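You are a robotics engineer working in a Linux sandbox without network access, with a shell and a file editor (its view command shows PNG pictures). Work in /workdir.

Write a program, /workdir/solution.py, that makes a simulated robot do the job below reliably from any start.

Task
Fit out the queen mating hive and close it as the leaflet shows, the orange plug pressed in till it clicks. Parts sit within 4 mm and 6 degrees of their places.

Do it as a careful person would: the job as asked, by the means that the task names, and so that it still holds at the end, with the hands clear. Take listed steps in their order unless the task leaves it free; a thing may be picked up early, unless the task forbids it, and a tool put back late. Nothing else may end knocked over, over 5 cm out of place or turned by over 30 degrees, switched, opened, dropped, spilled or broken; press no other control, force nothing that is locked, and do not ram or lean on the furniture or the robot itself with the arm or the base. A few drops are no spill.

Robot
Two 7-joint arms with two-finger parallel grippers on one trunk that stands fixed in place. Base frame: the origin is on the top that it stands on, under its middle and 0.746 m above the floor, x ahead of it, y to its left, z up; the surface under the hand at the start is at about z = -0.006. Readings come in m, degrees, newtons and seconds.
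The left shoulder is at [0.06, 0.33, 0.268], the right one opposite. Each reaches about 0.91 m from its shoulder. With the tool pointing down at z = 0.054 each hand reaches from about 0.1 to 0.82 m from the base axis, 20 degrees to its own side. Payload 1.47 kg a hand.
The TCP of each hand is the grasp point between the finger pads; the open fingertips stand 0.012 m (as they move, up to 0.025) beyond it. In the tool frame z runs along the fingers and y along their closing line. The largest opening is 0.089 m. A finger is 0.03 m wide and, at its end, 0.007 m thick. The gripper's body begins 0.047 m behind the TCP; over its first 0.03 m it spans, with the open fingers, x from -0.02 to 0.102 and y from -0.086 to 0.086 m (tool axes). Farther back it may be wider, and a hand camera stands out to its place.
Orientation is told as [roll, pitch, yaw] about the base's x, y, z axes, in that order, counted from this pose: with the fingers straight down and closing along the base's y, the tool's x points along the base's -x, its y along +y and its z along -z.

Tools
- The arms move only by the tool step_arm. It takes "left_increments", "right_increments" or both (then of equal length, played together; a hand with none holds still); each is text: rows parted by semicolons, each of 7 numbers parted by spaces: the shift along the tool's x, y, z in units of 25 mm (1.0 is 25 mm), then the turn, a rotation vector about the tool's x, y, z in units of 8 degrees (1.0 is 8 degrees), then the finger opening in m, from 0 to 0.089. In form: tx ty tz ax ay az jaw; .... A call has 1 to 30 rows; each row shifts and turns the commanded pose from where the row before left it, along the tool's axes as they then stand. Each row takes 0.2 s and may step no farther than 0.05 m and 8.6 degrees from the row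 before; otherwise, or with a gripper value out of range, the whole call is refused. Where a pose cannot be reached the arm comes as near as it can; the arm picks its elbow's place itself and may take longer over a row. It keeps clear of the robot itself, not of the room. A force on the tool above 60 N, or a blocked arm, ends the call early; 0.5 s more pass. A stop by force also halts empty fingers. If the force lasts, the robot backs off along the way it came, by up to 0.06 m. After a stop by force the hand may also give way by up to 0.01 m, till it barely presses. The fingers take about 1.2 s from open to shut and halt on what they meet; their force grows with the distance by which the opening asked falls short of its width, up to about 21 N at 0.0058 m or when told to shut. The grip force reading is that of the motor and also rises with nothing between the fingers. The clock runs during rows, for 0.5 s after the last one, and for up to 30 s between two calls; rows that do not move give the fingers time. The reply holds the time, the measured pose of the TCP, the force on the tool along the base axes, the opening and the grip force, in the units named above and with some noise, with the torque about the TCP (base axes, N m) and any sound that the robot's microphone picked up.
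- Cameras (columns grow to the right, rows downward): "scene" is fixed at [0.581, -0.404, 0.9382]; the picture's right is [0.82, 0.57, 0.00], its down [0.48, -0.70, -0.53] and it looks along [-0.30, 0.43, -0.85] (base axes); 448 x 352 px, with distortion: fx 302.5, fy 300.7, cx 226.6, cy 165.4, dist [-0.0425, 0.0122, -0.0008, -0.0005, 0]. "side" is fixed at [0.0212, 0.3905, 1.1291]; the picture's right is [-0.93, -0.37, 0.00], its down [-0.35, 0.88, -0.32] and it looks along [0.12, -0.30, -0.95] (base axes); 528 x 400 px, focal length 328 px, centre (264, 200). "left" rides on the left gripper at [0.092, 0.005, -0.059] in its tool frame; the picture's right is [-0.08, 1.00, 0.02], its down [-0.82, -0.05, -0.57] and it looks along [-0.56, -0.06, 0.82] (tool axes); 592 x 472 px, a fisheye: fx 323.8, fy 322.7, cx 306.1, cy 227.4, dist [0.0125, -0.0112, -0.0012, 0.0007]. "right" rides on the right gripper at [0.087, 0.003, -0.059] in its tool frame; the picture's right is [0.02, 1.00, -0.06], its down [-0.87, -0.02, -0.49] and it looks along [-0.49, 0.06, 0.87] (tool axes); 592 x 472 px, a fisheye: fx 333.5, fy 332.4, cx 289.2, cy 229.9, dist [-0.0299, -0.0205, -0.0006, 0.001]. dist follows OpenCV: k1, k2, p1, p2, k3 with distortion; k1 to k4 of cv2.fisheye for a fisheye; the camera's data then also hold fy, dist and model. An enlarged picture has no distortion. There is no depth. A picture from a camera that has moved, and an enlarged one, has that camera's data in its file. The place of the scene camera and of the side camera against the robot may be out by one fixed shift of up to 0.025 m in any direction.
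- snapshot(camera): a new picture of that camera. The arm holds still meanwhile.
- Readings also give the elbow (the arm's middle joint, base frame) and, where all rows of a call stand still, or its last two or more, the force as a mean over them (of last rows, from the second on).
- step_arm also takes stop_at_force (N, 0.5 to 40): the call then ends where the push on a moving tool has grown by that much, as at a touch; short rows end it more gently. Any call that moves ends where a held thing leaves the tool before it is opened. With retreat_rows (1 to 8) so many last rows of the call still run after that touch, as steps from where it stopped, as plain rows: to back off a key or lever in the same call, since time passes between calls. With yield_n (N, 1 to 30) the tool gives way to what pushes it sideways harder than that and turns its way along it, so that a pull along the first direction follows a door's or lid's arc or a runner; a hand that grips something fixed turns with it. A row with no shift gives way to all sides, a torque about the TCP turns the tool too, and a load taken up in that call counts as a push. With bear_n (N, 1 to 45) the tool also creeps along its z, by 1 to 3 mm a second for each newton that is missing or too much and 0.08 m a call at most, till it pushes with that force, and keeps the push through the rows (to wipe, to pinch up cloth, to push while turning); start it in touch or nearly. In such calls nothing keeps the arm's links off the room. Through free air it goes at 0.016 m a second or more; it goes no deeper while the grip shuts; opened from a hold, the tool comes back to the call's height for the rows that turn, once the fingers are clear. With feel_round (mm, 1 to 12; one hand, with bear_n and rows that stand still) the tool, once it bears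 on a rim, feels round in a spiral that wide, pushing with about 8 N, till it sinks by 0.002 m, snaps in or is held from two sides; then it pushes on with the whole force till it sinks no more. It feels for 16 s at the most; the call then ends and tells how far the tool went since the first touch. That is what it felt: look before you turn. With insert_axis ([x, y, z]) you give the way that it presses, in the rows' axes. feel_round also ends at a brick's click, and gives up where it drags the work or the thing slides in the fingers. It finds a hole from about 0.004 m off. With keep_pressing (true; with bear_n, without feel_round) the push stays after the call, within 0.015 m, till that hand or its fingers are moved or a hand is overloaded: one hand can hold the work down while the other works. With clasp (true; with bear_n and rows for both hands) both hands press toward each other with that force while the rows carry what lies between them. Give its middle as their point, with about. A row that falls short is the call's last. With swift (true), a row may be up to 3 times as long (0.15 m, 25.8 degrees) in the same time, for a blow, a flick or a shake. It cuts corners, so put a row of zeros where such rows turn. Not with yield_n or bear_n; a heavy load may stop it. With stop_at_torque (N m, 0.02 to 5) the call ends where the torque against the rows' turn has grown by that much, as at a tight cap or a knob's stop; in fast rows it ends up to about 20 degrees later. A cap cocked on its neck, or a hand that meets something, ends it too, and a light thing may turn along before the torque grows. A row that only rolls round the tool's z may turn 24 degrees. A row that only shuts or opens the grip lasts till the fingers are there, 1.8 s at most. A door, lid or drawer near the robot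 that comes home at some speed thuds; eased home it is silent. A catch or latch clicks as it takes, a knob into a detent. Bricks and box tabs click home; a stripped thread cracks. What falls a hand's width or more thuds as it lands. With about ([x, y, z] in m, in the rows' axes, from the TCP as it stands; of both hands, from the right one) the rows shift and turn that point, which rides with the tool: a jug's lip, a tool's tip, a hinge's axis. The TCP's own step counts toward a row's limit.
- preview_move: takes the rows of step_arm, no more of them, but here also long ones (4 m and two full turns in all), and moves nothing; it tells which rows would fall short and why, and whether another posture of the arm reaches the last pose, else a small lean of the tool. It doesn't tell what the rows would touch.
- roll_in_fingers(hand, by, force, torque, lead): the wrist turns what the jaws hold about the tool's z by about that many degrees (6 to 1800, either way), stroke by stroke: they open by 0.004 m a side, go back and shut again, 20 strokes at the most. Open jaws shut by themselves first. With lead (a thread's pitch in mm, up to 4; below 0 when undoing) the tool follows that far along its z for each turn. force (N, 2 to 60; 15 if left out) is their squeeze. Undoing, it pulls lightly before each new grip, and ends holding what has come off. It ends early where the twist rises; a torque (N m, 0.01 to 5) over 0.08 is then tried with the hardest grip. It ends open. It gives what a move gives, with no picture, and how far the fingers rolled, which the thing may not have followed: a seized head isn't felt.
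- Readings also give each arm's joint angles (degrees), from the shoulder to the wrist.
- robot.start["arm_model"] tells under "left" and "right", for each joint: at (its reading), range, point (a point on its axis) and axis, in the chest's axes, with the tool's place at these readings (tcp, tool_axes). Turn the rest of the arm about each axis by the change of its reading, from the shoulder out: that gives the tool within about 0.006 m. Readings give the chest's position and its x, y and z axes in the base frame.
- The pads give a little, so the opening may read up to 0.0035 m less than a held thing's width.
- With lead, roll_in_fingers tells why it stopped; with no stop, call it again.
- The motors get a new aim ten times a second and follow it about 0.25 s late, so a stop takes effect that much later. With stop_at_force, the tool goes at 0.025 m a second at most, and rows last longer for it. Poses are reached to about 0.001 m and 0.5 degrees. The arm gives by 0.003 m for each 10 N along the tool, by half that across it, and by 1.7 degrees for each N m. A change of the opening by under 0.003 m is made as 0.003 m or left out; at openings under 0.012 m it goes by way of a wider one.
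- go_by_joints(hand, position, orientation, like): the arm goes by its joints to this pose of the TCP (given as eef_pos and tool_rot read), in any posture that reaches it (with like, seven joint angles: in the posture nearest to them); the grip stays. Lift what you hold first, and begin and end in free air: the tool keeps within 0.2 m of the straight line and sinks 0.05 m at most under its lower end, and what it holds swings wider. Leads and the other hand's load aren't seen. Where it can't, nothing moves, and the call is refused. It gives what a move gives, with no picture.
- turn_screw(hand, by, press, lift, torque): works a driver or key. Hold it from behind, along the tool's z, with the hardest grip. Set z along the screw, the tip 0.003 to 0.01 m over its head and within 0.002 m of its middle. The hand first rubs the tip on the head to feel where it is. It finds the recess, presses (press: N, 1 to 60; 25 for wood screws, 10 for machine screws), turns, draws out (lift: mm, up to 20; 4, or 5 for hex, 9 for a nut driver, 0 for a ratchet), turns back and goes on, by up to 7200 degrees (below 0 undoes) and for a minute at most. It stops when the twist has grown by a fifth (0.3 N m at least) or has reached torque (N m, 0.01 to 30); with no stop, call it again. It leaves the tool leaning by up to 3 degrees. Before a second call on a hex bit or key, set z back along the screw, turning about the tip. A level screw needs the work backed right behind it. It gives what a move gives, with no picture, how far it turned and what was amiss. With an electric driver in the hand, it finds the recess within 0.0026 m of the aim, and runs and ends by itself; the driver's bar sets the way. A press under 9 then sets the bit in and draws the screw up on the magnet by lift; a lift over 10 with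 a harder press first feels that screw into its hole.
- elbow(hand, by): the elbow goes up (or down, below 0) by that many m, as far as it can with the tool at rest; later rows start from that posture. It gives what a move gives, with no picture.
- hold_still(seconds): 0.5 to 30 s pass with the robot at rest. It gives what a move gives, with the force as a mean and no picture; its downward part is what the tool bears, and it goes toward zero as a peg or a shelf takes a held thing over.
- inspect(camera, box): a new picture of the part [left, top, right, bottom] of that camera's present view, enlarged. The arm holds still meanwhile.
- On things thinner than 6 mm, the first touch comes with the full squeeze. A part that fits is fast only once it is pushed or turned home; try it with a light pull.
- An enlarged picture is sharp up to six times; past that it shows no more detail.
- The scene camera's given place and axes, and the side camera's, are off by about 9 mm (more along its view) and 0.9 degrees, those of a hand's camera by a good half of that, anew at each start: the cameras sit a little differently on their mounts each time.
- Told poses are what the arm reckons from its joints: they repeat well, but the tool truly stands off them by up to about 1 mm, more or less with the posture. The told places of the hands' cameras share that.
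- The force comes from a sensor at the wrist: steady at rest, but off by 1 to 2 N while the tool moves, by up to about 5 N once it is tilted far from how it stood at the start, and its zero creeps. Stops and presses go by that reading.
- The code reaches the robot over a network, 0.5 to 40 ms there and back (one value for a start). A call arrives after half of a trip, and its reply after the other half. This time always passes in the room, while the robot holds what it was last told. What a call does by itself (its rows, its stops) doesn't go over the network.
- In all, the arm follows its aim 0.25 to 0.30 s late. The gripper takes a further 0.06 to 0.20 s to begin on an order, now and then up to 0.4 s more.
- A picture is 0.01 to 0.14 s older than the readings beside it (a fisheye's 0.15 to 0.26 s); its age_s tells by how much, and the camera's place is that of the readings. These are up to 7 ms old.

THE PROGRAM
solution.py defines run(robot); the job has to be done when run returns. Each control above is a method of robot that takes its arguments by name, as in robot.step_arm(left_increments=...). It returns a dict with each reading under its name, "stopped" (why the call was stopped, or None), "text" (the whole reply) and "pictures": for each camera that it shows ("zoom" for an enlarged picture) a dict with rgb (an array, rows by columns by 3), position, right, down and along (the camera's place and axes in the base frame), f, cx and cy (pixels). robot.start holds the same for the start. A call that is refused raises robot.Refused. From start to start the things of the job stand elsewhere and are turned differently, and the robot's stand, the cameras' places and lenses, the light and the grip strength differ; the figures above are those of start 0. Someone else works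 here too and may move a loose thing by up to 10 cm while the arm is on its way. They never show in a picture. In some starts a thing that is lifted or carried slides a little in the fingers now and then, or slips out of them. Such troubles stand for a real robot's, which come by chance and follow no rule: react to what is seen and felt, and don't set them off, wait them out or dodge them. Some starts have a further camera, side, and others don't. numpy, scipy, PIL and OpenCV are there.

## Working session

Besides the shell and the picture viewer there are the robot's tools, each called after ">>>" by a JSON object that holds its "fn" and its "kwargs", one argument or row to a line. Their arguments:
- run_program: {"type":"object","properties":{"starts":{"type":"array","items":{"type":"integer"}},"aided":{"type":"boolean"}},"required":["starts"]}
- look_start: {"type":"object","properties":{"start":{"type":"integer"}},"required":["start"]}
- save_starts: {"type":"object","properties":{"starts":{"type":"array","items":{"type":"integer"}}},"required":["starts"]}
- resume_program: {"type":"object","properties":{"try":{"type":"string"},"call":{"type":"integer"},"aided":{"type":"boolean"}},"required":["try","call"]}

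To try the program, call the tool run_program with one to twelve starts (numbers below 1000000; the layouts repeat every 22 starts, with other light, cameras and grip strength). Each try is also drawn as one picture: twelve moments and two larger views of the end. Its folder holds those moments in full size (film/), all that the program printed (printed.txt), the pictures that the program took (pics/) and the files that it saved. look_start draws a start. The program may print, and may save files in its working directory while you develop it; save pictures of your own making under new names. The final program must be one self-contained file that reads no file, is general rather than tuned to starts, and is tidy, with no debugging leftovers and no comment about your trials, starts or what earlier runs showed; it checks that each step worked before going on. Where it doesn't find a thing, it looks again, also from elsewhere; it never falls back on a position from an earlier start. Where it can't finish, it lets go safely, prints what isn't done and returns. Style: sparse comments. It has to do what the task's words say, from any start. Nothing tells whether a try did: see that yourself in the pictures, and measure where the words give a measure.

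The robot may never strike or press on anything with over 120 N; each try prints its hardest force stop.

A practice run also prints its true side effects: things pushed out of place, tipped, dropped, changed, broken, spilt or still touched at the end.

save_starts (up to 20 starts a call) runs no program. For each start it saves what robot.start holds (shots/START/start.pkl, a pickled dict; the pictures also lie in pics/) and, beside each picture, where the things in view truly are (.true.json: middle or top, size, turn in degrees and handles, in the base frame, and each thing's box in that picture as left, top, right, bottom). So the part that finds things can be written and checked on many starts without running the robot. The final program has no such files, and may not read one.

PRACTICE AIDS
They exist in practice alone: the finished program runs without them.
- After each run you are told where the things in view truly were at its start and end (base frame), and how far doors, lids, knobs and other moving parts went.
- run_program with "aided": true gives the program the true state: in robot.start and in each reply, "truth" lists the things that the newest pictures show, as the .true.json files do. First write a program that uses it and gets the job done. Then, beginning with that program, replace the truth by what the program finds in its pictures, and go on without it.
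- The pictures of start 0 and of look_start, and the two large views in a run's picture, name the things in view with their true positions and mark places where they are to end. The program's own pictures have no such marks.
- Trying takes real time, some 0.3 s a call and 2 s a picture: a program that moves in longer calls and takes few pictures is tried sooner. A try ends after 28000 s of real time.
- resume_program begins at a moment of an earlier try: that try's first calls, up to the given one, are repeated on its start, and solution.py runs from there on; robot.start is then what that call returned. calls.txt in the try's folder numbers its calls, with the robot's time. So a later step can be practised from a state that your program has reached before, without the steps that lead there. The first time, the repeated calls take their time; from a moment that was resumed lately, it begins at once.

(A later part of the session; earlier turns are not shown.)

```bash
cd /workdir && cat src/f_plan.py
```

```text
# ---------------------------------------------------------------- choosing how to take a part

Handle = namedtuple("Handle", "spots yaws width depths spin tilts asides",
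                    defaults=[1.5, (0, 15, -15, 30, -30, 45, 60), [0]])
Grip = namedtuple("Grip", "cost pose width spot spin")
Station = namedtuple("Station", "cost arm pose joints hover helper giver", defaults=(None, None))
Move = namedtuple("Move", "cost arm grip start host seat drop end")

# Where the fingers go, in mm: onto a spot from its +z, closing along its y once that is turned by one of the yaws.
# Spin is how many degrees the handle may roll between the pads.
HANDLES = {
    FEEDER: [Handle([shift(z=103)], (0, 180), 8, (24, 16), 1.5)],
    FLOAT: [Handle([shift(z=96)], range(0, 360, 90), 12, (16, 12), 15)],
    EXCLUDER: [Handle([shift(0, y, 101) for y in (0, 30, -30)], (90, 270), 10, (9, 5), 1.5)],
    FRAME: [Handle([shift(0, y, 95) for y in (0, 30, -30)], (90, 270), 20, (9, 5), 1.5)],
    LID: [Handle([shift(z=30)], range(0, 360, 30), 19.6, (17, 12), 10, (0, 8, 15, -15, 22, 30, -30, 45, 60))],
    CROWN: [Handle([shift(x, 0, 30) for x in (42, -42)], (90, 270), 19.6, (17,), 10)],
    PLUG: [Handle([turn(z=roll) @ shift(-11, 0, 44) @ turn(y=-90) for roll in (0, 20, -20)], (0, 180), 22, (20, 13), 0),
           Handle([shift(z=45)], range(0, 360, 90), 22, (14,), 0)],
    ROOF: [Handle([shift(z=82)], (0, 180), 20, (17,), 1)],
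}


def from_side(x, y, z, rolls=(0, 180)):
    return [turn(z=roll) @ shift(x, side * y, z) @ turn(y=90) for roll in rolls for side in {1, -np.sign(y) or 1}]


# More places to take a part by, once it has fallen over; some of them with the edge of the pads.
PAD, PLAY = 0.015, 0.008
SLIGHT, STEEP = (0, 15, -15, 30, -30), (0, 25, -25, 45, -45, 60, -60)
FALLEN_HANDLES = {
    FEEDER: [Handle(from_side(22.4, 0, 98.2), (0, 180), 8, [20], 1.5, [0], (PAD, -PAD)),
             Handle([*from_side(55.2, 0, 45, (90, 270)), turn(y=180) @ turn(z=90)], (0, 180), 50.6, [20], 1.5, STEEP)],
    FLOAT: [Handle(from_side(6, 0, 32, range(0, 360, 30)), (0, 180), 12, [15], 15, STEEP),
            Handle(from_side(20, 0, 4, range(0, 360, 90)), (90, 270), 8, [12], 1.5, STEEP)],
    EXCLUDER: [Handle(from_side(5, 57.5, 98), (90, 270), 6, [8], 1.5, [0], (PAD, -PAD)),
               Handle([*from_side(56, 0, 40, (90, 270)), turn(y=180) @ turn(z=90)], (0, 180), 4, [15], 1.5, STEEP)],
    FRAME: [Handle(from_side(10, 31, 88), (90, 270), 14, [5], 1.5, SLIGHT),
            Handle(from_side(8.9, 49.5, 35), (0, 180), 5, [4.2], 1.5, SLIGHT),
            Handle([*from_side(52, 0, 35, (90, 270)), turn(y=180) @ turn(z=90)], (0, 180), 16, [12], 1.5, STEEP)],
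    LID: [Handle([turn(y=180)], (90, 270), 68, [12], 1.5, STEEP),
          Handle(from_side(34, 0, 4) + from_side(65.5, 0, 4, (90, 270)), (90, 270), 8, [18], 1.5, SLIGHT)],
    CROWN: [Handle(from_side(75.5, 0, 4) + from_side(65.5, 0, 4, (90, 270)), (90, 270), 8, [18], 1.5, SLIGHT)],
    PLUG: [Handle(from_side(11, 0, 22, range(0, 360, 90)), (0, 180), 22, [24], 0, (30, -30))],
}
STAND_WEIGHT, HOLD_DOWN, HARDEST_PULL = 4.5, 35, 12


def tilted(tilt, gap):
    """The TCP of a hand that leans round its closing line, with the pads' lower corner near the origin."""
    corner = PAD * np.sin(np.radians(tilt))
    return shift(x=-corner, z=abs(corner)) @ turn(y=tilt) @ FINGERS_DOWN @ shift(z=-fingertip(gap))


def has_fallen(part):
    """The plug is at home on its side, all else upright."""
    return bool(lean(part.pose) > (130 if part.shape is PLUG else 20))


def grips(part):
    """Poses of the TCP in the part's axes."""
    scale, fallen = part.scale[0] * MM, has_fallen(part)
    rolled = turn(z=heading(-part.pose[2]) if part.shape is PLUG and not fallen else 0)
    for handle in HANDLES[part.shape] + fallen * FALLEN_HANDLES.get(part.shape, []):
        spots, yaws, width, depths, spin, tilts, asides = handle
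        for spot, yaw, tilt, depth, aside in itertools.product(spots, yaws, tilts, depths, asides):
            place = rolled @ shift(*spot[:3, 3] * (scale - 1)) @ spot @ turn(z=yaw) @ shift(z=-depth * scale)
            pose = place @ shift(x=aside) @ tilted(tilt, width * scale)
            misses = sum(np.allclose(pose, missed, atol=0.001) for missed in part.missed)
            yield Grip(abs(spot[1, 3]) / 30 + 3 * (1 - depth / depths[0]) + misses, pose, width * scale, place, spin)


def release_gap(grip):
    return max(grip.width + 0.004, 0.014)


def backed(pose, distance):
    """The TCP's pose drawn back and up, in the plane of the pads."""
    return pose @ shift(*(pose[2, :3] * [1, 0, 1] - UP) * distance / 2)


def slant(pose):
    return lean(pose @ FINGERS_DOWN)


def hand_fits(pose, gap, things):
    balls = np.vstack([gripper_balls(backed(pose, distance), gap) for distance in (0, 0.015, 0.04)])
    return all((thing.distance(balls[:, :3]) > 1.1 * balls[:, 3]).all() for thing in things)


def station(bench, arm, pose, gap, things, part=None, giver=None):
    """How the arm stands with the hand at the pose and lifted clear above it, and at what cost; or None."""
    beside = giver.end.joints if giver else PARKED
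    joints = arm.posture(pose, beside=beside)
    if joints is None or pose[2, 0] < -0.55 or arm.room(joints, gap, things).min() < -0.001:
        return None
    body = np.vstack([gripper_balls(backed(pose, distance), gap)[-6:] for distance in (0, 0.04)])
    crowding = 3 * np.exp(-min((thing.distance(body[:, :3]) - body[:, 3]).min() for thing in things) / 0.005)
    crowding += 8 * np.exp(-arm.own_room(joints, gap, beside=beside) / 0.02) if giver else 0
    load, lowest = (part.put(inv(pose) @ part.pose), part.bottom) if part else (None, pose[2, 3] - 0.03)
    for height in (0.19, 0.165, 0.145, 0.12, 0.06):
        lifted = backed(pose, height - 0.04) if giver else shift(z=max(bench.level + height - lowest, 0.03)) @ pose
        hover = arm.posture(lifted, OPEN, beside)
        if hover is not None and arm.room(hover, OPEN, things, load).min() > 0.008:
            cost = max(arm.strain(joints), arm.strain(hover)) + 8 * (0.19 - height) + crowding
            return Station(cost, arm, pose, joints, hover, giver=giver)
    return None


def stations(bench, pose, gap, things, part=None, giver=None):
    if not hand_fits(pose, gap, things + [part] if part else things):
        return []
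    arms = [giver.arm.other] if giver else bench.arms
    return [found for arm in arms if (found := station(bench, arm, pose, gap, things, part, giver))]


def presses(bench, point, things):
    """The ways to set the shut fingertips on a point, the easiest first."""
    found = [press._replace(cost=press.cost + tilt / 40)
             for tilt, yaw in itertools.product((0, 20, 40, 55, 70), range(0, 360, 30))
             for press in stations(bench, shift(*point) @ turn(z=yaw) @ tilted(tilt, 0), 0, things)]
    return sorted(found, key=lambda press: press.cost)


def hold_downs(bench, part):
    """The ways to press on the stand's end boards or on its rails, out of the way that the part is to come up."""
    stand, things = bench.stand, bench.obstacles()
    things += [part.put(shift(z=z) @ part.pose @ turn(z=yaw)) for z in (0.04, 0.11) for yaw in (-9, 9)]
    taken = sorted([-131, 131] + [stand.local(thing.middle)[0] for thing in bench.things if thing.host is stand])
    spots = [*itertools.product((-131, 131), (-45, 0, 45)), *itertools.product(np.add(taken[1:], taken[:-1]) / 2, (-62, 62))]
    return [(np.array(spot), presses(bench, stand.world((*spot, 102)), things)) for spot in spots]


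def steadied(stand, start, downs):
    """The station with a helper: the other hand holding the stand down where that allows the hardest pull."""
    def levers(spot):
        return np.append(STAND.high.max(0)[:2] - spot, STAND.high.max(0)[:2] + spot)

    def pull(spot):
        steadying = 0.85 * HOLD_DOWN * levers(spot) + STAND_WEIGHT * levers(0)
        return min(*steadying / levers(stand.local(start.pose[:3, 3])[:2]), HARDEST_PULL)

    options = [(2 * (HARDEST_PULL / pull(spot) - 1) + down.cost / 3, down)
               for spot, ways in downs for down in ways if down.arm is not start.arm]
    for cost, down in sorted(options, key=lambda option: option[0]):
        if all(start.arm.own_room(joints, OPEN, beside=down.joints) > 0.025 for joints in (start.joints, start.hover)):
            return start._replace(cost=start.cost + cost, helper=down)
    return start._replace(cost=start.cost + 10)


def best_move(bench, part, host, seats, limit=np.inf, giver=None):
    """The easiest way to bring the part to one of the seats, which are poses in the host's axes; or None."""
    things, held = bench.obstacles(part), part.host in bench.arms
    choices = [part.host.grip._replace(pose=inv(part.host.load.pose))] if held else list(grips(part))
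    downs = hold_downs(bench, part) if part.pinched and not giver else None

    @cache
    def starts(choice):
        if held:
            return [Station(0, part.host, None, None, None)]
        found = stations(bench, part.pose @ choices[choice].pose, choices[choice].width + PLAY, things, part, giver)
        return [steadied(bench.stand, start, downs) for start in found] if downs else found

    options = sorted((grip.cost + (slant(part.pose @ grip.pose) / 90) ** 2 + (slant(seat @ grip.pose) / 35) ** 2, i, j)
                     for i, grip in enumerate(choices) for j, seat in enumerate(seats)
                     if slant(part.pose @ grip.pose) < 70 and slant(seat @ grip.pose) < 65)
    best = None
    for cost, i, j in options:
        if cost + 0.1 > limit or not starts(i):
            continue
        grip, goal = choices[i], host.pose @ seats[j]
        drops = (drop for drop in np.arange(20) * MM
                 if hand_fits(shift(z=drop) @ goal @ grip.pose, release_gap(grip), things))
        for drop, start in itertools.product(itertools.islice(drops, 1), starts(i)):
            placed = part.put(shift(z=drop) @ goal)
            if end := station(bench, start.arm, placed.pose @ grip.pose, grip.width, things, placed):
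                total = cost + start.cost + end.cost + 0.6 * (drop / 0.006) ** 2
                if total < limit:
                    best, limit = Move(total, start.arm, grip, start, host, seats[j], drop, end), total
    return best


def free_seats(bench, part, righted=True):
    """Poses of the part, righted or as it lies, on the emptiest spots of the table, in the table's axes."""
    spots = np.array([(x, y, 0.01) for x in np.arange(0.2, 0.56, 0.02) for y in np.arange(-0.55, 0.56, 0.02)
                      if cv2.pointPolygonTest(bench.ground, (x, y), True) > 0.07])
    room = np.min([thing.distance(spots) for thing in bench.rivals(part)], 0)
    rests = [shift() if righted and part.shape is not PLUG else part.pose]
    if righted and part.shape is PLUG and has_fallen(part):
        rests = [turn(y=90) @ turn(z=roll) for roll in range(0, 360, 90)]
    rests = [shift(*-laid.middle[:2], -laid.bottom) @ laid.pose for laid in map(part.put, rests)]
    for _ in range(8):
        spot = spots[room.argmax()]
        if room.max() > part.radius + 0.01:
            yield from (shift(*spot[:2]) @ turn(z=yaw) @ rest for yaw in range(0, 360, 60) for rest in rests)
        room[norm(spots - spot) < 0.12] = 0


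def handover(bench, part, host, seats):
    """A move in which one hand picks the part up and holds it out, top first, for the other one to take."""
    best = None
    for facing, tilt, roll in itertools.product((90, -90, 125, -125), (35, 55), range(0, 360, 90)):
        offer = shift(0.38, 0, 0.26) @ turn(z=facing) @ turn(y=tilt) @ turn(z=roll) @ shift(z=-part.shape.height * MM)
        if giver := best_move(bench, part, bench.table, [offer]):
            with bench.imagining(part, bench.table.pose @ offer):
                move = best_move(bench, part, host, seats, best.cost - giver.cost if best else np.inf, giver)
            best = move._replace(cost=move.cost + giver.cost) if move else best
    return best


def next_move(bench, part, host, seats):
    """A move to one of the seats or, where that is awkward, to a spot from which it will be easy; or None."""
    best = best_move(bench, part, host, seats)
    awkward = not best or best.cost > 2.8 and part.host is None
    for seat in free_seats(bench, part) if awkward and part.shape not in HANGING else ():
        with bench.imagining(part, bench.table.pose @ seat):
            second = best_move(bench, part, host, seats, min(3, best.cost - 1) if best else 3)
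        if second and (first := best_move(bench, part, bench.table, [seat])):
            return first
    return best or handover(bench, part, host, seats)


def plan_move(bench, part, host, seats):
    """The next move; failing that, one that lays the part elsewhere just as it lies; or None."""
    move = next_move(bench, part, host, seats)
    for seat in () if move else free_seats(bench, part, righted=False):
        if first := best_move(bench, part, bench.table, [seat]):
            with bench.imagining(part, bench.table.pose @ seat):
                if next_move(bench, part, host, seats):
                    return first
    return move


def drags(bench, part):
    """Ways to draw a part over the table toward open ground: a press on its top, and a shift."""
    def room(way, lift=0.0):
        return min(thing.distance(part.world(part.shape.creases[::3, :3]) + way + lift * UP).min() for thing in things)

    def merit(way):
        moved = part.put(shift(*way) @ part.pose)
        fits = any(hand_fits(moved.pose @ grip.pose, grip.width + 2 * PLAY, things) for grip in choices)
        return min(room(way), room(way, 0.08)) - 0.2 * norm(way) + 0.1 * fits

    things, presses_on_top = bench.rivals(part), []
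    choices = [grip for grip in grips(part) if hand_fits(part.pose @ grip.pose, grip.width + PLAY, [part, bench.table])]
    for along in (0.5, 0.1, 0.9):
        column = part.world((0, 0, along * part.shape.height)) + np.arange(0, 0.08, MM)[:, None] * UP
        presses_on_top += presses(bench, column[part.distance(column) < 0.003][-1], bench.obstacles())
    ways = [length * turn(z=yaw)[:3, 0] for length in (0.03, 0.06, 0.09) for yaw in range(0, 360, 20)]
    for way in sorted(ways, key=merit, reverse=True):
        path = np.linspace(0.1, 1, 10)[:, None] * way
        if (cv2.pointPolygonTest(bench.ground, tuple((part.middle + way)[:2]), True) > 0
                and min(map(room, path)) > min(room(0), 0.003) - 0.002):
            yield from ((down, way) for down in presses_on_top
                        if all(hand_fits(shift(*step) @ down.pose, 0, things) for step in path))
```

```bash
cd /workdir && cat src/e_bench.py
```

```text
# ---------------------------------------------------------------- what is on the table

SEEN, LIKELY, SURE = 0.22, 0.285, 0.35
PLAIN = {BOX: 0.34, STAND: 0.34, FEEDER: 0.3, FLOAT: 0.24, EXCLUDER: 0.3, FRAME: 0.3, LID: 0.35, CROWN: 0.35,
         PLUG: 0.3, ROOF: 0.26, BLOCK: 0.3}
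ON_TABLE = (8, 8, 0, 0, 0, 6, 1, 1)
ANYHOW = (6, 6, 6, 4, 4, 4)
ANY_SIZE = (8, 8, 0, 0, 0, 3, 4.5, 4.5, 4.5)
FALLEN = {FEEDER: [(0, 90), (90, 0), (0, 180)], FLOAT: [(0, 99)], EXCLUDER: [(0, 88)], FRAME: [(0, 88)]}


class Bench:
    """The two arms, and what they have seen of the things on the table."""

    def __init__(self, robot):
        readings = dict(robot.start)
        self.arms = left, right = [Arm(robot, side, readings) for side in ("left", "right")]
        left.other, right.other = right, left
        self.things, self.furniture = [], [Thing("all that is unseen", UNSEEN, shift())]
        self.table = self.ground = self.box = self.stand = None
        self.asides = itertools.cycle((0, 18, -18))

    @property
    def level(self):
        return self.table.pose[2, 3] if self.table else 0.0

    def others(self, thing):
        return [other for other in self.things if other is not thing]

    def obstacles(self, *but):
        return [thing for thing in self.things if thing.host not in self.arms and thing not in but] + self.furniture

    def no_go(self):
        """The obstacles, and the whole layer in which things may stand."""
        return self.obstacles() + [Thing("layer", TABLE, shift(z=self.level + 0.125))]

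    def park(self, arm):
        for make_way in arm.other.park, arm.sidestep, arm.other.sidestep:
            with suppress(NoWay):
                return arm.park(self.no_go())
            with suppress(NoWay):
                make_way(self.no_go())
        return arm.park(self.no_go())

    def send(self, arm, joints):
        self.park(arm.other)
        arm.travel(joints, self.no_go())

    def views(self, arm, target, radius, sides):
        """Pictures of the target from those of the sides (distance, yaw, tilt) that the arm gets to."""
        for side in sides:
            joints = arm.vantage(target, *side, self.no_go())
            if joints is not None:
                with suppress(NoWay):
                    self.send(arm, joints)
                    yield arm.look(target, radius)

    def overview(self):
        """Pictures of the whole table, each time from other spots."""
        aside, spots = next(self.asides), ((-60, 0.26), (-18, 0.46), (22, 0.5), (58, 0.3))
        targets = [(arm, arm.shoulder * [1, 1, 0] + turn(z=(inward + aside) * arm.signs[0])[:3, 0] * reach)
                   for arm in self.arms for inward, reach in spots]
        return [view for arm, target in targets for view in self.views(arm, target, 1, [(0.55, 180, 20)])]

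    def chart(self, views, sought):
        """A plan of the whole table with the known things left out."""
        return Plan([view.without(self.rivals(sought)) for view in views], *TABLE_AREA, 0.002)

    def close_ups(self, target, radius, count=3, aside=0):
        distance = max(0.3, 1.7 * radius)
        sides = [(distance, yaw + aside, tilt) for yaw, tilt in ((100, 5), (180, 40), (260, 5), (180, -5), (20, 20))]
        arms = sorted(self.arms, key=lambda arm: (bool(arm.load), norm(arm.shoulder - target)))
        return list(itertools.islice((view for arm in arms for view in self.views(arm, target, radius, sides)), count))

    def onlooker(self, arm, held):
        """Brings the free arm to where it sees the box and, from the side, what the other one holds over it."""
        target, things = self.box.world((0, 0, 150)), self.no_go() + [held]
        side = (heading(arm.other.pose[:3, 1]) - heading(target - arm.shoulder) + 90) % 180 - 90
        ways = (0.7 * side, -30), (0.7 * side + 180, 65), (0, -30), (180, 65), (90, 0), (270, 0)
        for (yaw, tilt), distance in itertools.product(ways, (0.4, 0.5, 0.6, 0.75)):
            joints = arm.vantage(target, distance, yaw, tilt, things, arm.other.joints)
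            if joints is not None:
                with suppress(NoWay):
                    return arm.travel(joints, things)

    def register(self, view):
        """Shifts a view so that it agrees with the others on where the box is."""
        seen = fit(self.box, [view], (4, 4, 4), self.others(self.box))
        if seen.score > SEEN:
            view.told = self.box.pose @ inv(seen.pose) @ view.told

    @contextmanager
    def imagining(self, thing, pose):
        true = thing.pose, thing.host
        thing.pose, thing.host = pose, None
        try:
            yield
        finally:
            thing.pose, thing.host = true

    def update(self, thing, pose):
        """Takes on a new pose of the thing; what it bears goes along."""
        change = pose @ inv(thing.pose)
        for other in self.things:
            if thing in (other, other.host):
                other.pose = squared(change @ other.pose)

    def track(self, thing, views, spread, frame=None, least=SEEN):
        seen = fit(thing, views, spread, self.others(thing), frame)
        if seen.score > least:
            self.update(thing, seen.pose)
        return seen.score > least

    def candidates(self, plan, thing, fallen=False):
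        """Where the thing may be lying on the table, the likeliest place first."""
        rivals, found = self.rivals(thing), []
        if thing.shape is BOX:
            found = search(plan, thing, rivals, count=3)
        elif thing.shape is STAND:
            for looks, scale in ((FULL_STAND, 1), (STAND, 0.97), (STAND, 1.02)):
                found += search(plan, Thing(thing.name, STAND, thing.pose, scale), rivals, ANY_SIZE, count=4, looks=looks)
        else:
            for rest in [(0, 90), (0, 75)] if thing.shape is PLUG else [(0, 0)] + fallen * FALLEN.get(thing.shape, []):
                laid = thing.put(shift(z=self.level - thing.put(turn(*rest)).bottom) @ turn(*rest))
                found += search(plan, laid, rivals, (5, 5, 0, 0, 0, 8), (0, 360 if any(rest) else 180),
                                6 if thing.radius > 0.07 else 14)
        return sorted(found, key=lambda seen: -seen.score)

    def rivals(self, thing):
        return [other for other in self.obstacles(thing) if other.host is not thing and other.shape is not TABLE]

    def confirmed(self, thing, candidates):
        """Takes a close look at the likeliest places, and settles on the best if it bears the thing out."""
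        looked = []
        for guess in candidates:
            if len(looked) < 3 and all(seen.score < SURE and norm(guess.middle - seen.middle) > 0.01 for seen in looked):
                views = self.close_ups(guess.middle, guess.radius + 0.03)
                looked.append(fit(guess, views, ON_TABLE, self.rivals(thing)))
        best = max(looked, key=lambda seen: seen.score, default=None)
        if best is None or best.score < SEEN:
            return False
        self.update(thing, best.pose)
        thing.host = None
        return True

    def look_round(self, part, spot):
        """Pictures of a spot where the part may be; the things that stand there are brought up to date."""
        views = self.close_ups(spot * [1, 1, 0] + (self.level + 0.07) * UP, 0.21, 5, next(self.asides))
        for other in self.others(part):
            if other.host not in self.arms and other.distance(spot * [1, 1, 0]) < 0.12:
                seen = self.track(other, views, ON_TABLE, least=PLAIN[other.shape])
                if other is part.host and not seen:
                    self.seek(other)
                    views = self.close_ups(part.middle, 0.21, 5)
        return [view.without(self.rivals(part)) for view in views]

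    def rummage(self, part, spot, host, seat):
        """The best sighting of a part, lying anyhow, round a spot."""
        plan, obstacles = Plan(self.look_round(part, spot), spot - 0.26, spot + 0.26, 0.002), self.obstacles(part)
        cloud = plan.cloud(self.level + np.arange(0, 0.23, 0.002))
        for other in obstacles:
            cloud = cloud[other.distance(cloud) > (0.028 if other.shape in VAGUE else 0.004)]
        found = [*map(part.put, (part.pose, part.home, host.pose @ seat)), *self.candidates(plan, part, True)[:4],
                 *tumbled(part, cloud, plan.views)]
        for kept in (12, 6, 1):
            found = [fit(guess, plan.views, ANYHOW, self.others(part)) for guess in found]
            found = sorted((seen for seen in found if not any(overlap(seen, other, 0.005) for other in obstacles)),
                           key=lambda seen: -seen.score)[:kept]
        return found[0] if found else part.put(part.pose)

    def likely_spots(self, part):
        yield part.middle
        for place in self.candidates(self.chart(self.overview(), part), part, True)[:3] + [self.box, self.stand]:
            yield place.middle

    def recover(self, part, host, seat):
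        """Finds a part again: round where it was last, or else anywhere."""
        best = part.put(part.pose)
        for spot in self.likely_spots(part):
            with suppress(Failed):
                best = max(best, self.rummage(part, spot, host, seat), key=lambda seen: seen.score)
            if best.score > SURE:
                break
        if best.score < LIKELY:
            raise Gone(part, "is nowhere to be seen")
        part.pose, part.score, part.host = best.pose, best.score, None
        for bearer in self.box, self.stand:
            if (np.abs(bearer.local(part.middle)[:2]) < (115, 55)).all():
                part.host = bearer

    def seek(self, thing):
        """Finds the box or the stand again: near where it was, or else anywhere."""
        plan = Plan(self.close_ups(thing.middle, 0.25), thing.middle - 0.3, thing.middle + 0.3, 0.002)
        if not self.confirmed(thing, self.candidates(plan, thing)[:1]):
            self.seek_everywhere(thing)

    def seek_everywhere(self, thing):
        if not self.confirmed(thing, self.candidates(self.chart(self.overview(), thing), thing)):
            raise Gone(thing, "is nowhere to be seen")

    def add(self, plan, name, shape):
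        unplaced = Thing(name, shape, shift(z=self.level), self.box.scale)
        found = self.candidates(plan, unplaced)
        thing = found[0] if found else unplaced
        if thing.score < SURE and not self.confirmed(thing, found):
            self.seek_everywhere(thing)
        self.things.append(thing)
        return thing

    def add_easel(self, plan):
        def behind_box(guess):
            return guess.middle[0] > self.box.middle[0] + 0.2 and abs(guess.middle[1] - self.box.middle[1]) < 0.25

        spread, found = (15, 40, 8, 0, 0, 3, 4, 4), []
        for scale in (0.94, 0.98, 1.02):
            leaflet = Thing("leaflet", LEAFLET, shift(z=self.level + 0.136 * scale) @ turn(x=60), scale)
            found += search(plan, leaflet, self.things, spread, (-120, -60), 6, behind_box)[:3]
        found = sorted((fit(guess, plan.views, spread, self.things) for guess in found), key=lambda seen: -seen.score)
        for seen in found[:1]:
            foot = shift(z=self.level - seen.pose[2, 3]) @ seen.pose @ turn(x=-60)
            self.furniture.append(Thing("leaflet", EASEL, foot, seen.scale[0]))

    def add_hanging(self, radius):
        """Looks for the top bars of the excluder and the frames in the stand; tells whether all were found."""
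        def hangs(bar):
            return (np.abs(stand.local(bar.middle)[:2]) < (119, 9)).all()

        stand, scale = self.stand, self.box.scale[0]
        views = self.close_ups(stand.world((0, 0, 100)), radius)
        seen = fit(stand, views, ANY_SIZE)
        stand.pose, stand.scale = seen.pose, seen.scale
        plan, bars = Plan(views, stand.middle - 0.17, stand.middle + 0.17, 0.0015), []
        for (name, shape), top in itertools.product((("excluder", EXCLUDER), ("frame", FRAME)), (8, 17)):
            bar = Thing(name, Shape(shape.blocks[:2]), stand.at(z=100) @ shift(z=(top - shape.height * scale) * MM), scale)
            bars += [(seen, shape) for seen in search(plan, bar, [stand], (3, 3, 7, 2, 2, 3), (-22, 23), 8, hangs)]
        missing, hanging = [EXCLUDER] + 4 * [FRAME], []
        for bar, shape in sorted(bars, key=lambda found: -found[0].score):
            if shape in missing and bar.score > SEEN and all(norm(bar.middle - part.middle) > 0.014 for part in hanging):
                missing.remove(shape)
                hanging.append(Thing(bar.name, shape, bar.pose, scale))
                hanging[-1].host, hanging[-1].score = stand, bar.score
        if not missing:
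            self.things += hanging
        return not missing

    def survey(self):
        for arm in sorted(self.arms, key=lambda arm: arm.pose[1, 3] * arm.signs[0]):
            self.park(arm)
        views = self.overview()
        box = find_box(views)
        sides = (0.3, 20, 30), (0.36, 100, 0), (0.28, 180, 45), (0.26, 180, -10), (0.24, 270, 18)
        self.box = calibrate(box, [view for arm in self.arms[::-1]
                                   for view in self.views(arm, box.world((0, 0, 110)), 0.17, sides)])
        self.table = Thing("table", TABLE, shift(z=self.box.pose[2, 3]))
        self.things, self.furniture = [self.box], [self.table]
        coarse, fine = Plan(views, *TABLE_AREA, 0.004), Plan(views, *TABLE_AREA, 0.002)
        self.add_easel(coarse)
        self.add(coarse, "roof", ROOF)
        self.stand = self.add(coarse, "stand", STAND)
        for name, shape in ("crown board", CROWN), ("lid", LID), ("feeder", FEEDER):
            self.add(fine, name, shape)
        fine = self.chart(views, self.table)
        for name, shape in ("float", FLOAT), ("float", FLOAT), ("plug", PLUG):
            self.add(fine, name, shape)
        with suppress(Failed):
            self.add(fine, "plug block", BLOCK)
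        if not any(self.add_hanging(radius) for radius in (0.18, 0.21, 0.25)):
            raise Failed("the frames and the excluder are not all to be seen in the stand")
        borne = [arm.shoulder for arm in self.arms] + [thing.outline() for thing in self.things]
        self.ground = cv2.convexHull(np.vstack(borne)[:, :2].astype(np.float32))
        for arm in self.arms:
            self.furniture.append(Thing("arm's foot", FOOT, shift(*arm.shoulder[:2], self.level)))
            arm.set_jaw(OPEN)
```

```bash
cd /workdir && cat src/d_arm.py
```

```text
# ---------------------------------------------------------------- arms

UPPER_ARM = np.array([0.0525, 0.0, 0.293])
FOREARM = np.array([-0.0775, 0.0, 0.3425])
HAND = np.array([-0.076, 0.0, 0.2469])
FLANGE = np.diag([-1.0, -1.0, 1.0])
WIDEST, OPEN, SHUT = 0.089, 0.06, 0.001
PARKED = np.array([-55.0, -15, 0, 100, 0, 95, 0])


def hinge(axis, angle):
    i, j = (axis + 1) % 3, (axis + 2) % 3
    matrix = np.zeros(np.shape(angle) + (3, 3))
    matrix[..., axis, axis] = 1
    matrix[..., i, i] = matrix[..., j, j] = np.cos(angle)
    matrix[..., j, i] = np.sin(angle)
    matrix[..., i, j] = -np.sin(angle)
    return matrix


def fingertip(gap):
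    """How far the fingertips stand beyond the TCP."""
    return np.sqrt(0.055 ** 2 - (gap / 2 - 0.009) ** 2) - 0.030


def gripper_balls(pose, gap):
    """The hand as balls (x, y, z, radius)."""
    tip, half = fingertip(gap) / MM, gap / 2 / MM
    side = [(x, half + 3.5, tip - z, 3.5) for x in (-12, -4, 4, 12) for z in (3.2, 9, 15, 22, 30)]
    side += [(0, half + 7, tip - 17, 7), (0, half + 8, tip - 42, 10), (0, 36 + 0.7 * half, -44, 15),
             (0, 24, -70, 27), (0, 18, -110, 34)]
    middle = [(-34, 0, -98, 24), (89, 3, -68, 24), (55, 0, -100, 12), (0, 0, -150, 42), (0, 0, -195, 45),
              (0, 0, -245, 48)]
    balls = np.array(side + [(x, -y, z, r) for x, y, z, r in side] + middle) * MM
    return np.column_stack([carry(pose, balls[:, :3]), balls[:, 3]])


def rod(start, end, radius, count):
    return np.column_stack([np.linspace(start, end, count), np.full(count, radius)])


def ball_gap(some, others):
    return (norm(some[:, None, :3] - others[:, :3]) - some[:, None, 3] - others[:, 3]).min()


class Arm:
    def __init__(self, robot, side, readings):
        self.robot, self.side, self.readings = robot, side, readings
        model = robot.start["arm_model"][side]
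        self.shoulder = np.add(model["point"][1], robot.start["chest position"])
        self.limits = np.array(model["range"])
        self.signs = np.array([-1, 1, -1, 1, -1, 1, -1]) if side == "left" else np.ones(7)
        self.jaw = min(self.gap, WIDEST)
        self.camera = Camera(robot.start["pictures"][side], self.pose)
        self.other = self.held = self.load = self.grip = None
        self.shunned, self.clicks = [], 0

    @property
    def pose(self):
        pose = shift(*self.readings[self.side + "_eef_pos"])
        pose[:3, :3] = Rotation.from_euler("xyz", self.readings[self.side + "_tool_rot"], degrees=True).as_matrix()
        return pose @ FINGERS_DOWN

    @property
    def joints(self):
        return np.array(self.readings[self.side + "_joint angles"])

    @property
    def force(self):
        return np.array(self.readings[self.side + "_contact_force"])

    @property
    def torque(self):
        return np.array(self.readings[self.side + "_wrist_torque"])

    @property
    def gap(self):
        return self.readings[self.side + "_finger_gap"]

    @property
    def squeeze(self):
        return self.readings[self.side + "_grip_force"]

    def links(self, joints):
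        q = np.radians(joints * self.signs)
        upper = hinge(2, q[0]) @ hinge(1, q[1]) @ hinge(2, q[2])
        fore = upper @ hinge(1, q[3])
        hand = fore @ hinge(2, q[4]) @ hinge(1, q[5])
        elbow = self.shoulder + upper @ UPPER_ARM
        wrist = elbow + fore @ FOREARM
        pose = shift(*wrist + hand @ HAND)
        pose[:3, :3] = hand @ hinge(2, q[6]) @ FLANGE
        return elbow, wrist - 0.23 * fore[:, 2], wrist, pose

    def postures(self, pose):
        """All joint angles that reach the pose, by a sweep of the last joint; the easiest come first."""
        q7 = np.radians(np.arange(-170, 170.1, 0.5))
        hand = pose[:3, :3] @ FLANGE @ hinge(2, -q7)
        wrist = pose[:3, 3] - self.shoulder - hand @ HAND
        bend = (norm(wrist) ** 2 - UPPER_ARM @ UPPER_ARM - FOREARM @ FOREARM) / (2 * norm(UPPER_ARM) * norm(FOREARM))
        q7, hand, wrist, bend = (a[np.abs(bend) < 0.97] for a in (q7, hand, wrist, bend))
        q4 = np.arccos(bend) + np.arctan2(*UPPER_ARM[::2]) - np.arctan2(*FOREARM[::2])
        v, w = hinge(1, -q4) @ UPPER_ARM + FOREARM, np.einsum("nji,nj->ni", hand, wrist)
        found = []
        for wrist_way, shoulder_way in itertools.product((1, -1), repeat=2):
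            with np.errstate(invalid="ignore"):
                q6 = wrist_way * np.arccos(v[:, 2] / norm(w[:, ::2])) - np.arctan2(w[:, 0], w[:, 2])
                q5 = np.arctan2(0, v[:, 0]) - np.arctan2(w[:, 1], np.cos(q6) * w[:, 0] + np.sin(q6) * w[:, 2])
                upper = shoulder_way * hand @ hinge(1, -q6) @ hinge(2, -q5) @ hinge(1, -q4)
                q2 = shoulder_way * np.arccos(shoulder_way * upper[:, 2, 2])
            q1, q3 = np.arctan2(upper[:, 1, 2], upper[:, 0, 2]), np.arctan2(upper[:, 2, 1], -upper[:, 2, 0])
            found.append(np.column_stack([q1, q2, q3, q4, q5, q6, q7]))
        found = (np.degrees(np.vstack(found)) * self.signs + 180) % 360 - 180
        room = np.minimum(found - self.limits[:, 0], self.limits[:, 1] - found).min(1)
        found = found[room > 4]
        return found[np.argsort(self.strain(found))]

    def strain(self, joints):
        room = np.minimum(joints - self.limits[:, 0], self.limits[:, 1] - joints)
        return (joints / 60) ** 2 @ [0.02, 0, 1, 0, 0.3, 0, 0] + np.exp(-room / 8).sum(-1)

    def balls(self, joints, gap, load=None):
        """The hand with its load, and the rest of the arm."""
        elbow, crook, wrist, pose = self.links(joints)
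        hand = gripper_balls(pose, gap)
        if load:
            hand = np.vstack([hand, np.pad(carry(pose, load.outline()), ((0, 0), (0, 1)))])
        return hand, np.vstack([rod(self.shoulder, elbow, 0.07, 5), rod(crook, wrist, 0.055, 5)])

    def own_room(self, joints, gap, load=None, beside=PARKED):
        """The least gap to the robot's own parts, with the other arm's joints as given."""
        hand, arm = self.balls(joints, gap, load)
        foot = rod(self.shoulder * [1, 1, 0], self.shoulder, 0.065, 8)
        rest = np.vstack([foot * [1, -1, 1, 2.3], rod(self.other.shoulder, self.other.links(beside)[0], 0.15, 4),
                          *self.other.balls(beside, self.other.gap), rod((-0.02, 0, 0), (-0.08, 0, 0.6), 0.035, 12)])
        return min(ball_gap(np.vstack([hand, arm[-1:]]), np.vstack([foot, arm[:3]])),
                   ball_gap(np.vstack([hand, arm]), rest))

    def room(self, joints, gap, things, load=None):
        """The gap to each of the things."""
        balls = np.vstack(self.balls(joints, gap, load))
        return np.array([(thing.distance(balls[:, :3]) - balls[:, 3]).min() for thing in things])

    def posture(self, pose, gap=0.03, beside=PARKED):
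        options = self.postures(pose)
        for joints in options[[i for i in (0, 8, 20, 40, 80, 160) if i < len(options)]]:
            shunned = any(np.abs(joints - other)[:6].max() < 12 for other in self.shunned)
            if not shunned and self.own_room(joints, gap, beside=beside) > 0.004:
                return joints
        return None

    def call(self, control, **arguments):
        try:
            reply = getattr(self.robot, control)(**arguments)
        except self.robot.Refused as refusal:
            raise NoWay(f"{control} was refused: {refusal}") from None
        self.readings.update(reply)
        self.clicks += bool(re.search("heard.*(snap|click)", reply["text"]))
        for arm in self, self.other:
            if arm.load and (arm.gap < SHUT or "left the tool" in (reply["stopped"] or "")):
                part = arm.borne()
                part.host = arm.held = arm.load = None
                raise Slipped(part, "slipped out of the fingers")
        return reply

    def borne(self):
        """The held part, at its present pose."""
        self.held.pose = self.pose @ self.load.pose
        return self.held

    def look(self, target, radius):
        """A picture from the hand's camera, enlarged round the target where that shows more."""
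        self.wait(0.5)
        point = carry(inv(self.pose @ self.camera.mount), target)
        half = max(50, np.arctan(radius / norm(point)) * self.camera.lens["f"])
        if half > 210:
            picture = self.call("snapshot", camera=self.side)["pictures"][self.side]
        else:
            middle = np.clip(project(self.camera.lens, point), half, self.camera.size - 1 - half)
            box = [int(edge) for edge in (*middle - half, *middle + half)]
            picture = self.call("inspect", camera=self.side, box=box)["pictures"]["zoom"]
        balls = [balls for arm in (self, self.other) for balls in arm.balls(arm.joints, arm.gap)]
        return View(self.camera, picture, np.vstack(balls))

    def rows(self, target, step):
        start = self.pose
        way, rotation = target[:3, 3] - start[:3, 3], rotvec(inv(start) @ target)
        count = int(max(1, np.ceil(norm(way) / step), np.ceil(norm(rotation) / 8)))
        return [" ".join(f"{value:.5f}" for value in (*way @ between(start, target, i / count)[:3, :3] / count / 0.025,
                                                      *rotation / count / 8, self.jaw)) for i in range(count)]

    def move(self, target, step, **guard):
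        rows = self.rows(target, step)
        for i in range(0, len(rows), 30):
            reply = self.call("step_arm", **{self.side + "_increments": "; ".join(rows[i:i + 30])}, **guard)
            if reply["stopped"]:
                return reply["stopped"]
        return None

    def line(self, target, step=0.04):
        if stopped := self.move(target, step):
            raise Failed(stopped)

    def feel(self, target, force, step):
        """Moves gently in a straight line; tells whether a touch ended it early."""
        return bool(self.move(target, step, stop_at_force=force))

    def rise(self, height, step):
        self.line(shift(z=height) @ self.pose, step)

    def settle(self, target):
        for _ in range(3):
            miss = inv(self.pose) @ target
            size = max(norm(miss[:3, 3]) / MM, norm(rotvec(miss)))
            if size < 0.5:
                break
            self.line(between(self.pose, target, 1 - 0.3 / size))

    def set_jaw(self, opening):
        self.jaw = float(np.clip(opening, 0, WIDEST))
        self.line(self.pose)

    def wait(self, seconds):
        self.call("hold_still", seconds=seconds)

    def weigh(self, seconds=0.5):
        self.wait(seconds)
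        return self.force

    def drawn_in(self, joints):
        """A high, folded posture that faces the same way as the given one."""
        pose = self.links(joints)[3]
        facing = heading(pose[:3, 3] - self.shoulder)
        return np.array([np.clip(facing, -165, 165) * self.signs[0], -22, 0, 105, 0, 97, joints[6]])

    def swing(self, goal):
        count = 1 + int((np.abs(goal - self.joints) / [80, 60, 60, 90, 90, 90, 400]).max())
        for joints in np.linspace(self.joints, goal, count + 1)[1:]:
            pose = self.links(joints)[3]
            angles = Rotation.from_matrix((pose @ FINGERS_DOWN)[:3, :3]).as_euler("xyz", degrees=True)
            reply = self.call("go_by_joints", hand=self.side, position=pose[:3, 3].tolist(),
                              orientation=angles.tolist(), like=joints.tolist())
            if reply["stopped"]:
                raise Failed(reply["stopped"])

    def clearance(self, joints, things):
        things = things + [self.other.borne()] if self.other.load else things
        return np.append(self.room(joints, self.gap, things, self.load),
                         self.own_room(joints, self.gap, self.load, self.other.joints) + 0.015)

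    def follow(self, postures, things):
        """Goes through these postures if the way is roomy, or no tighter than its ends; tells whether it got there."""
        route = [self.joints, *postures]
        needed = np.minimum(np.minimum(*(self.clearance(route[end], things) for end in (0, -1))) - 0.003, 0.025)
        if all((self.clearance(joints, things) > needed).all() for a, b in zip(route, postures)
               for joints in np.linspace(a, b, 4 + int(np.abs(b - a).max() / 5))):
            with suppress(NoWay):
                for joints in postures:
                    self.swing(joints)
                return True
        return False

    def travel(self, goal, things):
        """Goes through free air to the goal's joint angles, by the most direct route that is clear."""
        for _ in range(3):
            for draws_in in (0, 0), (1, 0), (0, 1), (1, 1):
                if self.follow([*map(self.drawn_in, itertools.compress((self.joints, goal), draws_in)), goal], things):
                    return
            if self.clearance(self.joints, things).min() > 0.05 or not self.sidestep(things):
                break
        self.shunned.append(goal)
        raise NoWay(f"the {self.side} arm has no clear way")

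    def sidestep(self, things):
        """Goes to a roomier posture near by."""
        near = np.clip(np.random.default_rng(0).normal(self.joints, 10, (300, 7)), *(self.limits + [5, -5]).T)
        roomiest = sorted(near, key=lambda joints: -self.clearance(joints, things).min())[:20]
        return any(self.follow([joints], things) for joints in roomiest)

    def park(self, things):
        goal = np.append(PARKED[:6], np.clip(self.joints[6], -150, 150))
        if np.abs(goal - self.joints).max() > 10:
            self.travel(goal, things)

    def vantage(self, target, distance, yaw, tilt, things, beside=PARKED):
        """Joint angles that show the target to the camera, from as near to the asked side as the arm reaches."""
        facing = heading(target - self.shoulder)
        aim = carry(self.camera.mount, unit(np.array([0, -0.2, 1])) * distance)
        for outward, swing in itertools.product((0, 15, -15, 30, 45), (0, -25, 25, -50, 50)):
            pose = (shift(*target) @ turn(z=facing) @ turn(y=-outward) @ turn(z=yaw + swing) @ turn(y=tilt)
                    @ FINGERS_DOWN @ shift(*-aim))
            joints = self.posture(pose, self.gap, beside)
            if (joints is not None and self.strain(joints) < 2
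                    and self.own_room(joints, self.gap, self.load, beside) > 0.02
                    and self.room(joints, self.gap, things, self.load).min() > 0.03):
                return joints
        return None
```

```bash
cd /workdir && cat src/a_geom.py src/b_shapes.py
```

```text
"""Fits out the queen mating hive and closes it, in the order of the leaflet."""
import copy
import itertools
import re
from collections import namedtuple
from contextlib import contextmanager, suppress
from functools import cache, cached_property, partial

import cv2
import numpy as np
from scipy import linalg, ndimage, optimize, spatial
from scipy.spatial.transform import Rotation

MM = 0.001
UP = np.array([0.0, 0.0, 1.0])
FINGERS_DOWN = np.diag([-1.0, 1.0, -1.0, 1.0])


class Failed(Exception):
    """A step did not work; it is given up once it has failed so many times in the same way."""
    times = 6


class NoWay(Failed):
    """An arm cannot get to a posture."""
    times = 12


class Jammed(Failed):
    """A part does not come out from between the stand's rails without force."""
    times = 1


class Lost(Failed):
    def __init__(self, thing, how="is not where it was"):
        super().__init__(f"the {thing.name} {how}")
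        self.thing = thing


class Gone(Lost):
    """A thing was looked for all over the table in vain."""
    times = 2


class Slipped(Lost):
    """A part has left the fingers; even if it fell into its place, it is taken and set down anew."""


# ---------------------------------------------------------------- poses

def shift(x=0.0, y=0.0, z=0.0):
    pose = np.eye(4)
    pose[:3, 3] = x, y, z
    return pose


def turn(x=0.0, y=0.0, z=0.0):
    pose = np.eye(4)
    pose[:3, :3] = cv2.Rodrigues(np.radians([x, y, z]))[0]
    return pose


def inv(pose):
    back = np.eye(4)
    back[:3, :3] = pose[:3, :3].T
    back[:3, 3] = -pose[:3, 3] @ pose[:3, :3]
    return back


def squared(pose):
    exact = shift(*pose[:3, 3])
    exact[:3, :3] = Rotation.from_matrix(pose[:3, :3]).as_matrix()
    return exact


def carry(pose, points):
    return np.asarray(points) @ pose[:3, :3].T + pose[:3, 3]


def about(point, rotation):
    return shift(*point) @ rotation @ shift(*-np.asarray(point))


def rotvec(pose):
    return Rotation.from_matrix(pose[:3, :3]).as_rotvec(degrees=True)


def between(start, end, part):
    pose = start @ turn(*part * rotvec(inv(start) @ end))
    pose[:3, 3] += part * (end[:3, 3] - start[:3, 3])
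    return pose


def heading(vector):
    return np.degrees(np.arctan2(vector[1], vector[0]))


def lean(pose):
    return np.degrees(np.arccos(np.clip(pose[2, 2], -1, 1)))


def norm(vectors):
    return np.sqrt((np.asarray(vectors) ** 2).sum(-1))


def unit(vectors):
    return vectors / (norm(vectors)[..., None] + 1e-12)
# ---------------------------------------------------------------- shapes, in mm at nominal size

WOOD, BLUE, WHITE, GREY, BROWN, ORANGE, DARK = range(1, 8)


def mirror_x(block):
    return [block, (-block[1], -block[0], *block[2:])]


def mirror_y(block):
    return [block, (*block[:2], -block[3], -block[2], *block[4:])]


def slab(x, y, low, high, paint):
    return [(-x, x, -y, y, low, high, paint)]


def walls(inner, outer, low, high, paint):
    return (mirror_x((inner[0], outer[0], -outer[1], outer[1], low, high, paint))
            + mirror_y((-inner[0], inner[0], inner[1], outer[1], low, high, paint)))


class Shape:
    """Blocks (x0, x1, y0, y1, z0, z1, paint) and upright rounds (x, y, radius, z0, z1, paint)."""

    def __init__(self, blocks=(), rounds=()):
        self.blocks = np.array(blocks, float).reshape(-1, 7)
        self.rounds = np.array(rounds, float).reshape(-1, 6)
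        hulls = [(x - r, x + r, y - r, y + r, low, high) for x, y, r, low, high, _ in rounds]
        hulls = np.vstack([self.blocks[:, :6], np.reshape(hulls, (-1, 6))])
        self.low, self.high = hulls[:, 0::2], hulls[:, 1::2]
        self.height = self.high[:, 2].max()

    def paint(self, points):
        inside = ((points[:, None] > self.blocks[:, 0:6:2]) & (points[:, None] < self.blocks[:, 1:6:2])).all(-1)
        return (inside * self.blocks[:, 6]).max(1)

    @cached_property
    def creases(self):
        """Points along the outer edges and the borders of paints, each with its direction."""
        found = []
        for block, axis, (i, j) in itertools.product(self.blocks, range(3), np.ndindex(2, 2)):
            low, size, (along, u, v) = block[0:6:2], block[1:6:2] - block[0:6:2], np.roll(np.eye(3), -axis, 0)
            count = max(1, int(size[axis] / 3))
            points = low + size * (np.outer((np.arange(count) + 0.5) / count, along) + i * u + j * v)
            out_u, out_v = (2 * i - 1) * 0.2 * u, (2 * j - 1) * 0.2 * v
            ahead, *beside = (self.paint(points + a * out_u + b * out_v) for a, b in ((1, 1), (1, -1), (-1, 1)))
            shows = ((np.min(beside, 0) == 0) & (np.max(beside, 0) != block[6]) & (ahead != block[6]))
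            found.append(np.hstack([points, np.tile(along, (count, 1))])[shows])
        for x, y, radius, low, high, _ in self.rounds:
            angles = np.linspace(0, 2 * np.pi, int(3 * radius), endpoint=False)
            ring = np.column_stack([np.cos(angles), np.sin(angles), 0 * angles])
            found += [np.hstack([radius * ring + [x, y, z], np.cross(UP, ring)]) for z in (low, high)]
        return np.vstack(found)

    def edges(self, eye):
        found = [self.creases]
        for x, y, radius, low, high, _ in self.rounds:
            swing = np.degrees(np.arccos(min(1, radius / (norm(eye[:2] - [x, y]) + 1e-6))))
            for side in (swing, -swing):
                foot = radius * turn(z=heading(eye[:2] - [x, y]) + side)[:2, 0] + [x, y]
                found.append(np.reshape([(*foot, z, *UP) for z in np.arange(low + 1.5, high - 1, 2)], (-1, 6)))
        return np.vstack(found)

    def hides(self, eye, points):
        rays = points - eye + 1e-9
        near, far = (self.low + 0.2 - eye) / rays[:, None], (self.high - 0.2 - eye) / rays[:, None]
        enter, leave = np.minimum(near, far).max(-1), np.maximum(near, far).min(-1)
        for i, (x, y, radius, *_) in enumerate(self.rounds, len(self.blocks)):
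            start, length = eye[:2] - [x, y], norm(rays[:, :2])
            middle = -rays[:, :2] @ start / length ** 2
            half = np.sqrt(np.maximum((radius - 0.2) ** 2 - start @ start + (middle * length) ** 2, 0)) / length
            enter[:, i], leave[:, i] = np.maximum(enter[:, i], middle - half), np.minimum(leave[:, i], middle + half)
        return ((enter < leave) & (enter < 1) & (leave > 0)).any(1)


FRAME_X = (16, -18, -52, -86)
SPACERS = ((-105, -97.3), (-74.8, -63.1), (-40.9, -29.1), (-6.9, 4.8), (27, 35), (46.8, 105))
BOX = Shape(walls((111.5, 66.5), (118.4, 73.4), 12.8, 124, BLUE) + slab(118.4, 73.4, 0, 12.8, WOOD)
            + mirror_x((102.5, 111.5, -66.5, 66.5, 12.8, 118, WOOD))
            + mirror_y((-102.5, 102.5, 57.4, 66.5, 12.8, 108, WOOD))
            + [block for a, b in SPACERS for block in mirror_y((a, b, 57.4, 66.5, 108, 115.6, WOOD))
               + mirror_y((a + 2.4, b - 2.4, 57.4, 66.5, 115.6, 118, WOOD))]
            + mirror_x((118.4, 130.5, -60, 60, 86, 96, BLUE)) + [(-60, 0, -103.4, -73.4, 0, 10, WOOD)])
FEEDER = Shape(slab(25.3, 55.2, 0, 3, WHITE) + walls((22.4, 52.3), (25.3, 55.2), 3, 97, WHITE)
               + slab(22.4, 4, 3, 103, WHITE))
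FLOAT = Shape(slab(19.6, 19.6, 0, 7.7, WOOD), [(0, 0, 6, 7.7, 96, WOOD)])
EXCLUDER = Shape(slab(5, 65.5, 95, 101, WOOD) + slab(5, 56, 87, 95, WOOD) + slab(2, 56, 0, 87, GREY))
FRAME = Shape(slab(10, 65.5, 89, 95, WOOD) + slab(10, 55.7, 81, 89, WOOD) + slab(7, 52, 0, 6, WOOD)
              + mirror_y((-8.9, 8.9, 47, 52, 6, 81, WOOD)) + slab(4, 47, 6, 81, BROWN))
LID = Shape(slab(34, 65.5, 0, 8, WOOD), [(0, 0, 9.8, 8, 30, BROWN)])
CROWN = Shape(slab(75.5, 65.5, 0, 8, WOOD),
              [(-42, 0, 9.8, 8, 30, BROWN), (42, 0, 9.8, 8, 30, BROWN), (0, 0, 6, 7, 8.01, DARK)])
PLUG = Shape(rounds=[(0, 0, 2.5, 0, 6, WOOD), (0, 0, 4.7, 6, 19.6, WOOD), (0, 0, 5.5, 19.6, 29, ORANGE),
                     (0, 0, 10.8, 29, 44.5, ORANGE)])
ROOF = Shape(walls((121, 76), (129, 83.8), 0, 57.5, WHITE) + slab(129.8, 84.5, 57.5, 59.5, GREY)
             + slab(49.5, 10.3, 59.5, 82, BROWN))
BLOCK = Shape(slab(20, 19, 0, 38, WOOD))
LEAFLET = Shape(slab(216, 155, 0, 1, WHITE))
EASEL = Shape([(-214, 214, z / 1.73 - 72, 120, 0, z, WHITE) for z in range(20, 270, 40)])
STAND = Shape(mirror_x((125.5, 137, -77, 77, 0, 100, WOOD)) + mirror_y((-125.5, 125.5, 56, 69.3, 84, 100, WOOD)))
FOOT = Shape(slab(67, 67, 0, 12, GREY), [(0, 0, 62, 12, 30, WHITE), (0, 0, 50, 30, 150, WHITE)])
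TABLE = Shape(slab(2000, 2000, -500, 0, WOOD))
UNSEEN = Shape(slab(2000, 2000, -500, 140, WOOD) + [(600, 2000, -2000, 2000, 0, 290, WOOD)])
FULL_STAND = Shape([(x - 6, x + 6, -77, 77, 95, 100, WOOD) for x in np.linspace(-131, 131, 12)])
HANGING, VAGUE = (EXCLUDER, FRAME), (EASEL, FOOT)


class Thing:
    """A shape at a pose; its host is the stand, box or arm that bears it."""

    def __init__(self, name, shape, pose, scale=1.0):
        self.name, self.shape, self.pose, self.scale = name, shape, squared(pose), scale * np.ones(3)
        self.score = self.sureness = 0.0
        self.host, self.home, self.pinched, self.missed = None, self.pose, False, []

    def put(self, pose):
        return Thing(self.name, self.shape, pose, self.scale)

    def at(self, x=0.0, y=0.0, z=0.0):
        return self.pose @ shift(*np.array([x, y, z]) * self.scale * MM)

    def world(self, points):
        return carry(self.pose, np.asarray(points) * self.scale * MM)

    def local(self, points):
        return carry(inv(self.pose), points) / (self.scale * MM)

    @property
    def middle(self):
        return self.world((0, 0, self.shape.height / 2))

    @property
    def radius(self):
        return norm(self.outline() - self.middle).max()

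    @property
    def bottom(self):
        return self.world(self.shape.creases[:, :3])[:, 2].min()

    def distance(self, points):
        points = self.local(points)[..., None, :]
        gaps = np.maximum(self.shape.low - points, points - self.shape.high) * self.scale * MM
        return (norm(np.maximum(gaps, 0)) + np.minimum(gaps.max(-1), 0)).min(-1)

    def outline(self):
        ranges = zip(self.shape.low.min(0), self.shape.high.max(0))
        return self.world(list(itertools.product(*[np.linspace(a, b, 3) for a, b in ranges])))

    def edges(self, eye, others=()):
        """The edge points that show from the eye, and their directions."""
        edges = self.shape.edges(self.local(eye))
        points, along = self.world(edges[:, :3]), edges[:, 3:] @ self.pose[:3, :3].T
        for thing in (self, *others):
            rays, towards = unit(points - eye), unit(thing.middle - eye)
            hidden = rays @ towards > (unit(thing.outline() - eye) @ towards).min()
            hidden[hidden] = thing.shape.hides(thing.local(eye), thing.local(points[hidden]))
            points, along = points[~hidden], along[~hidden]
        return points, along
```

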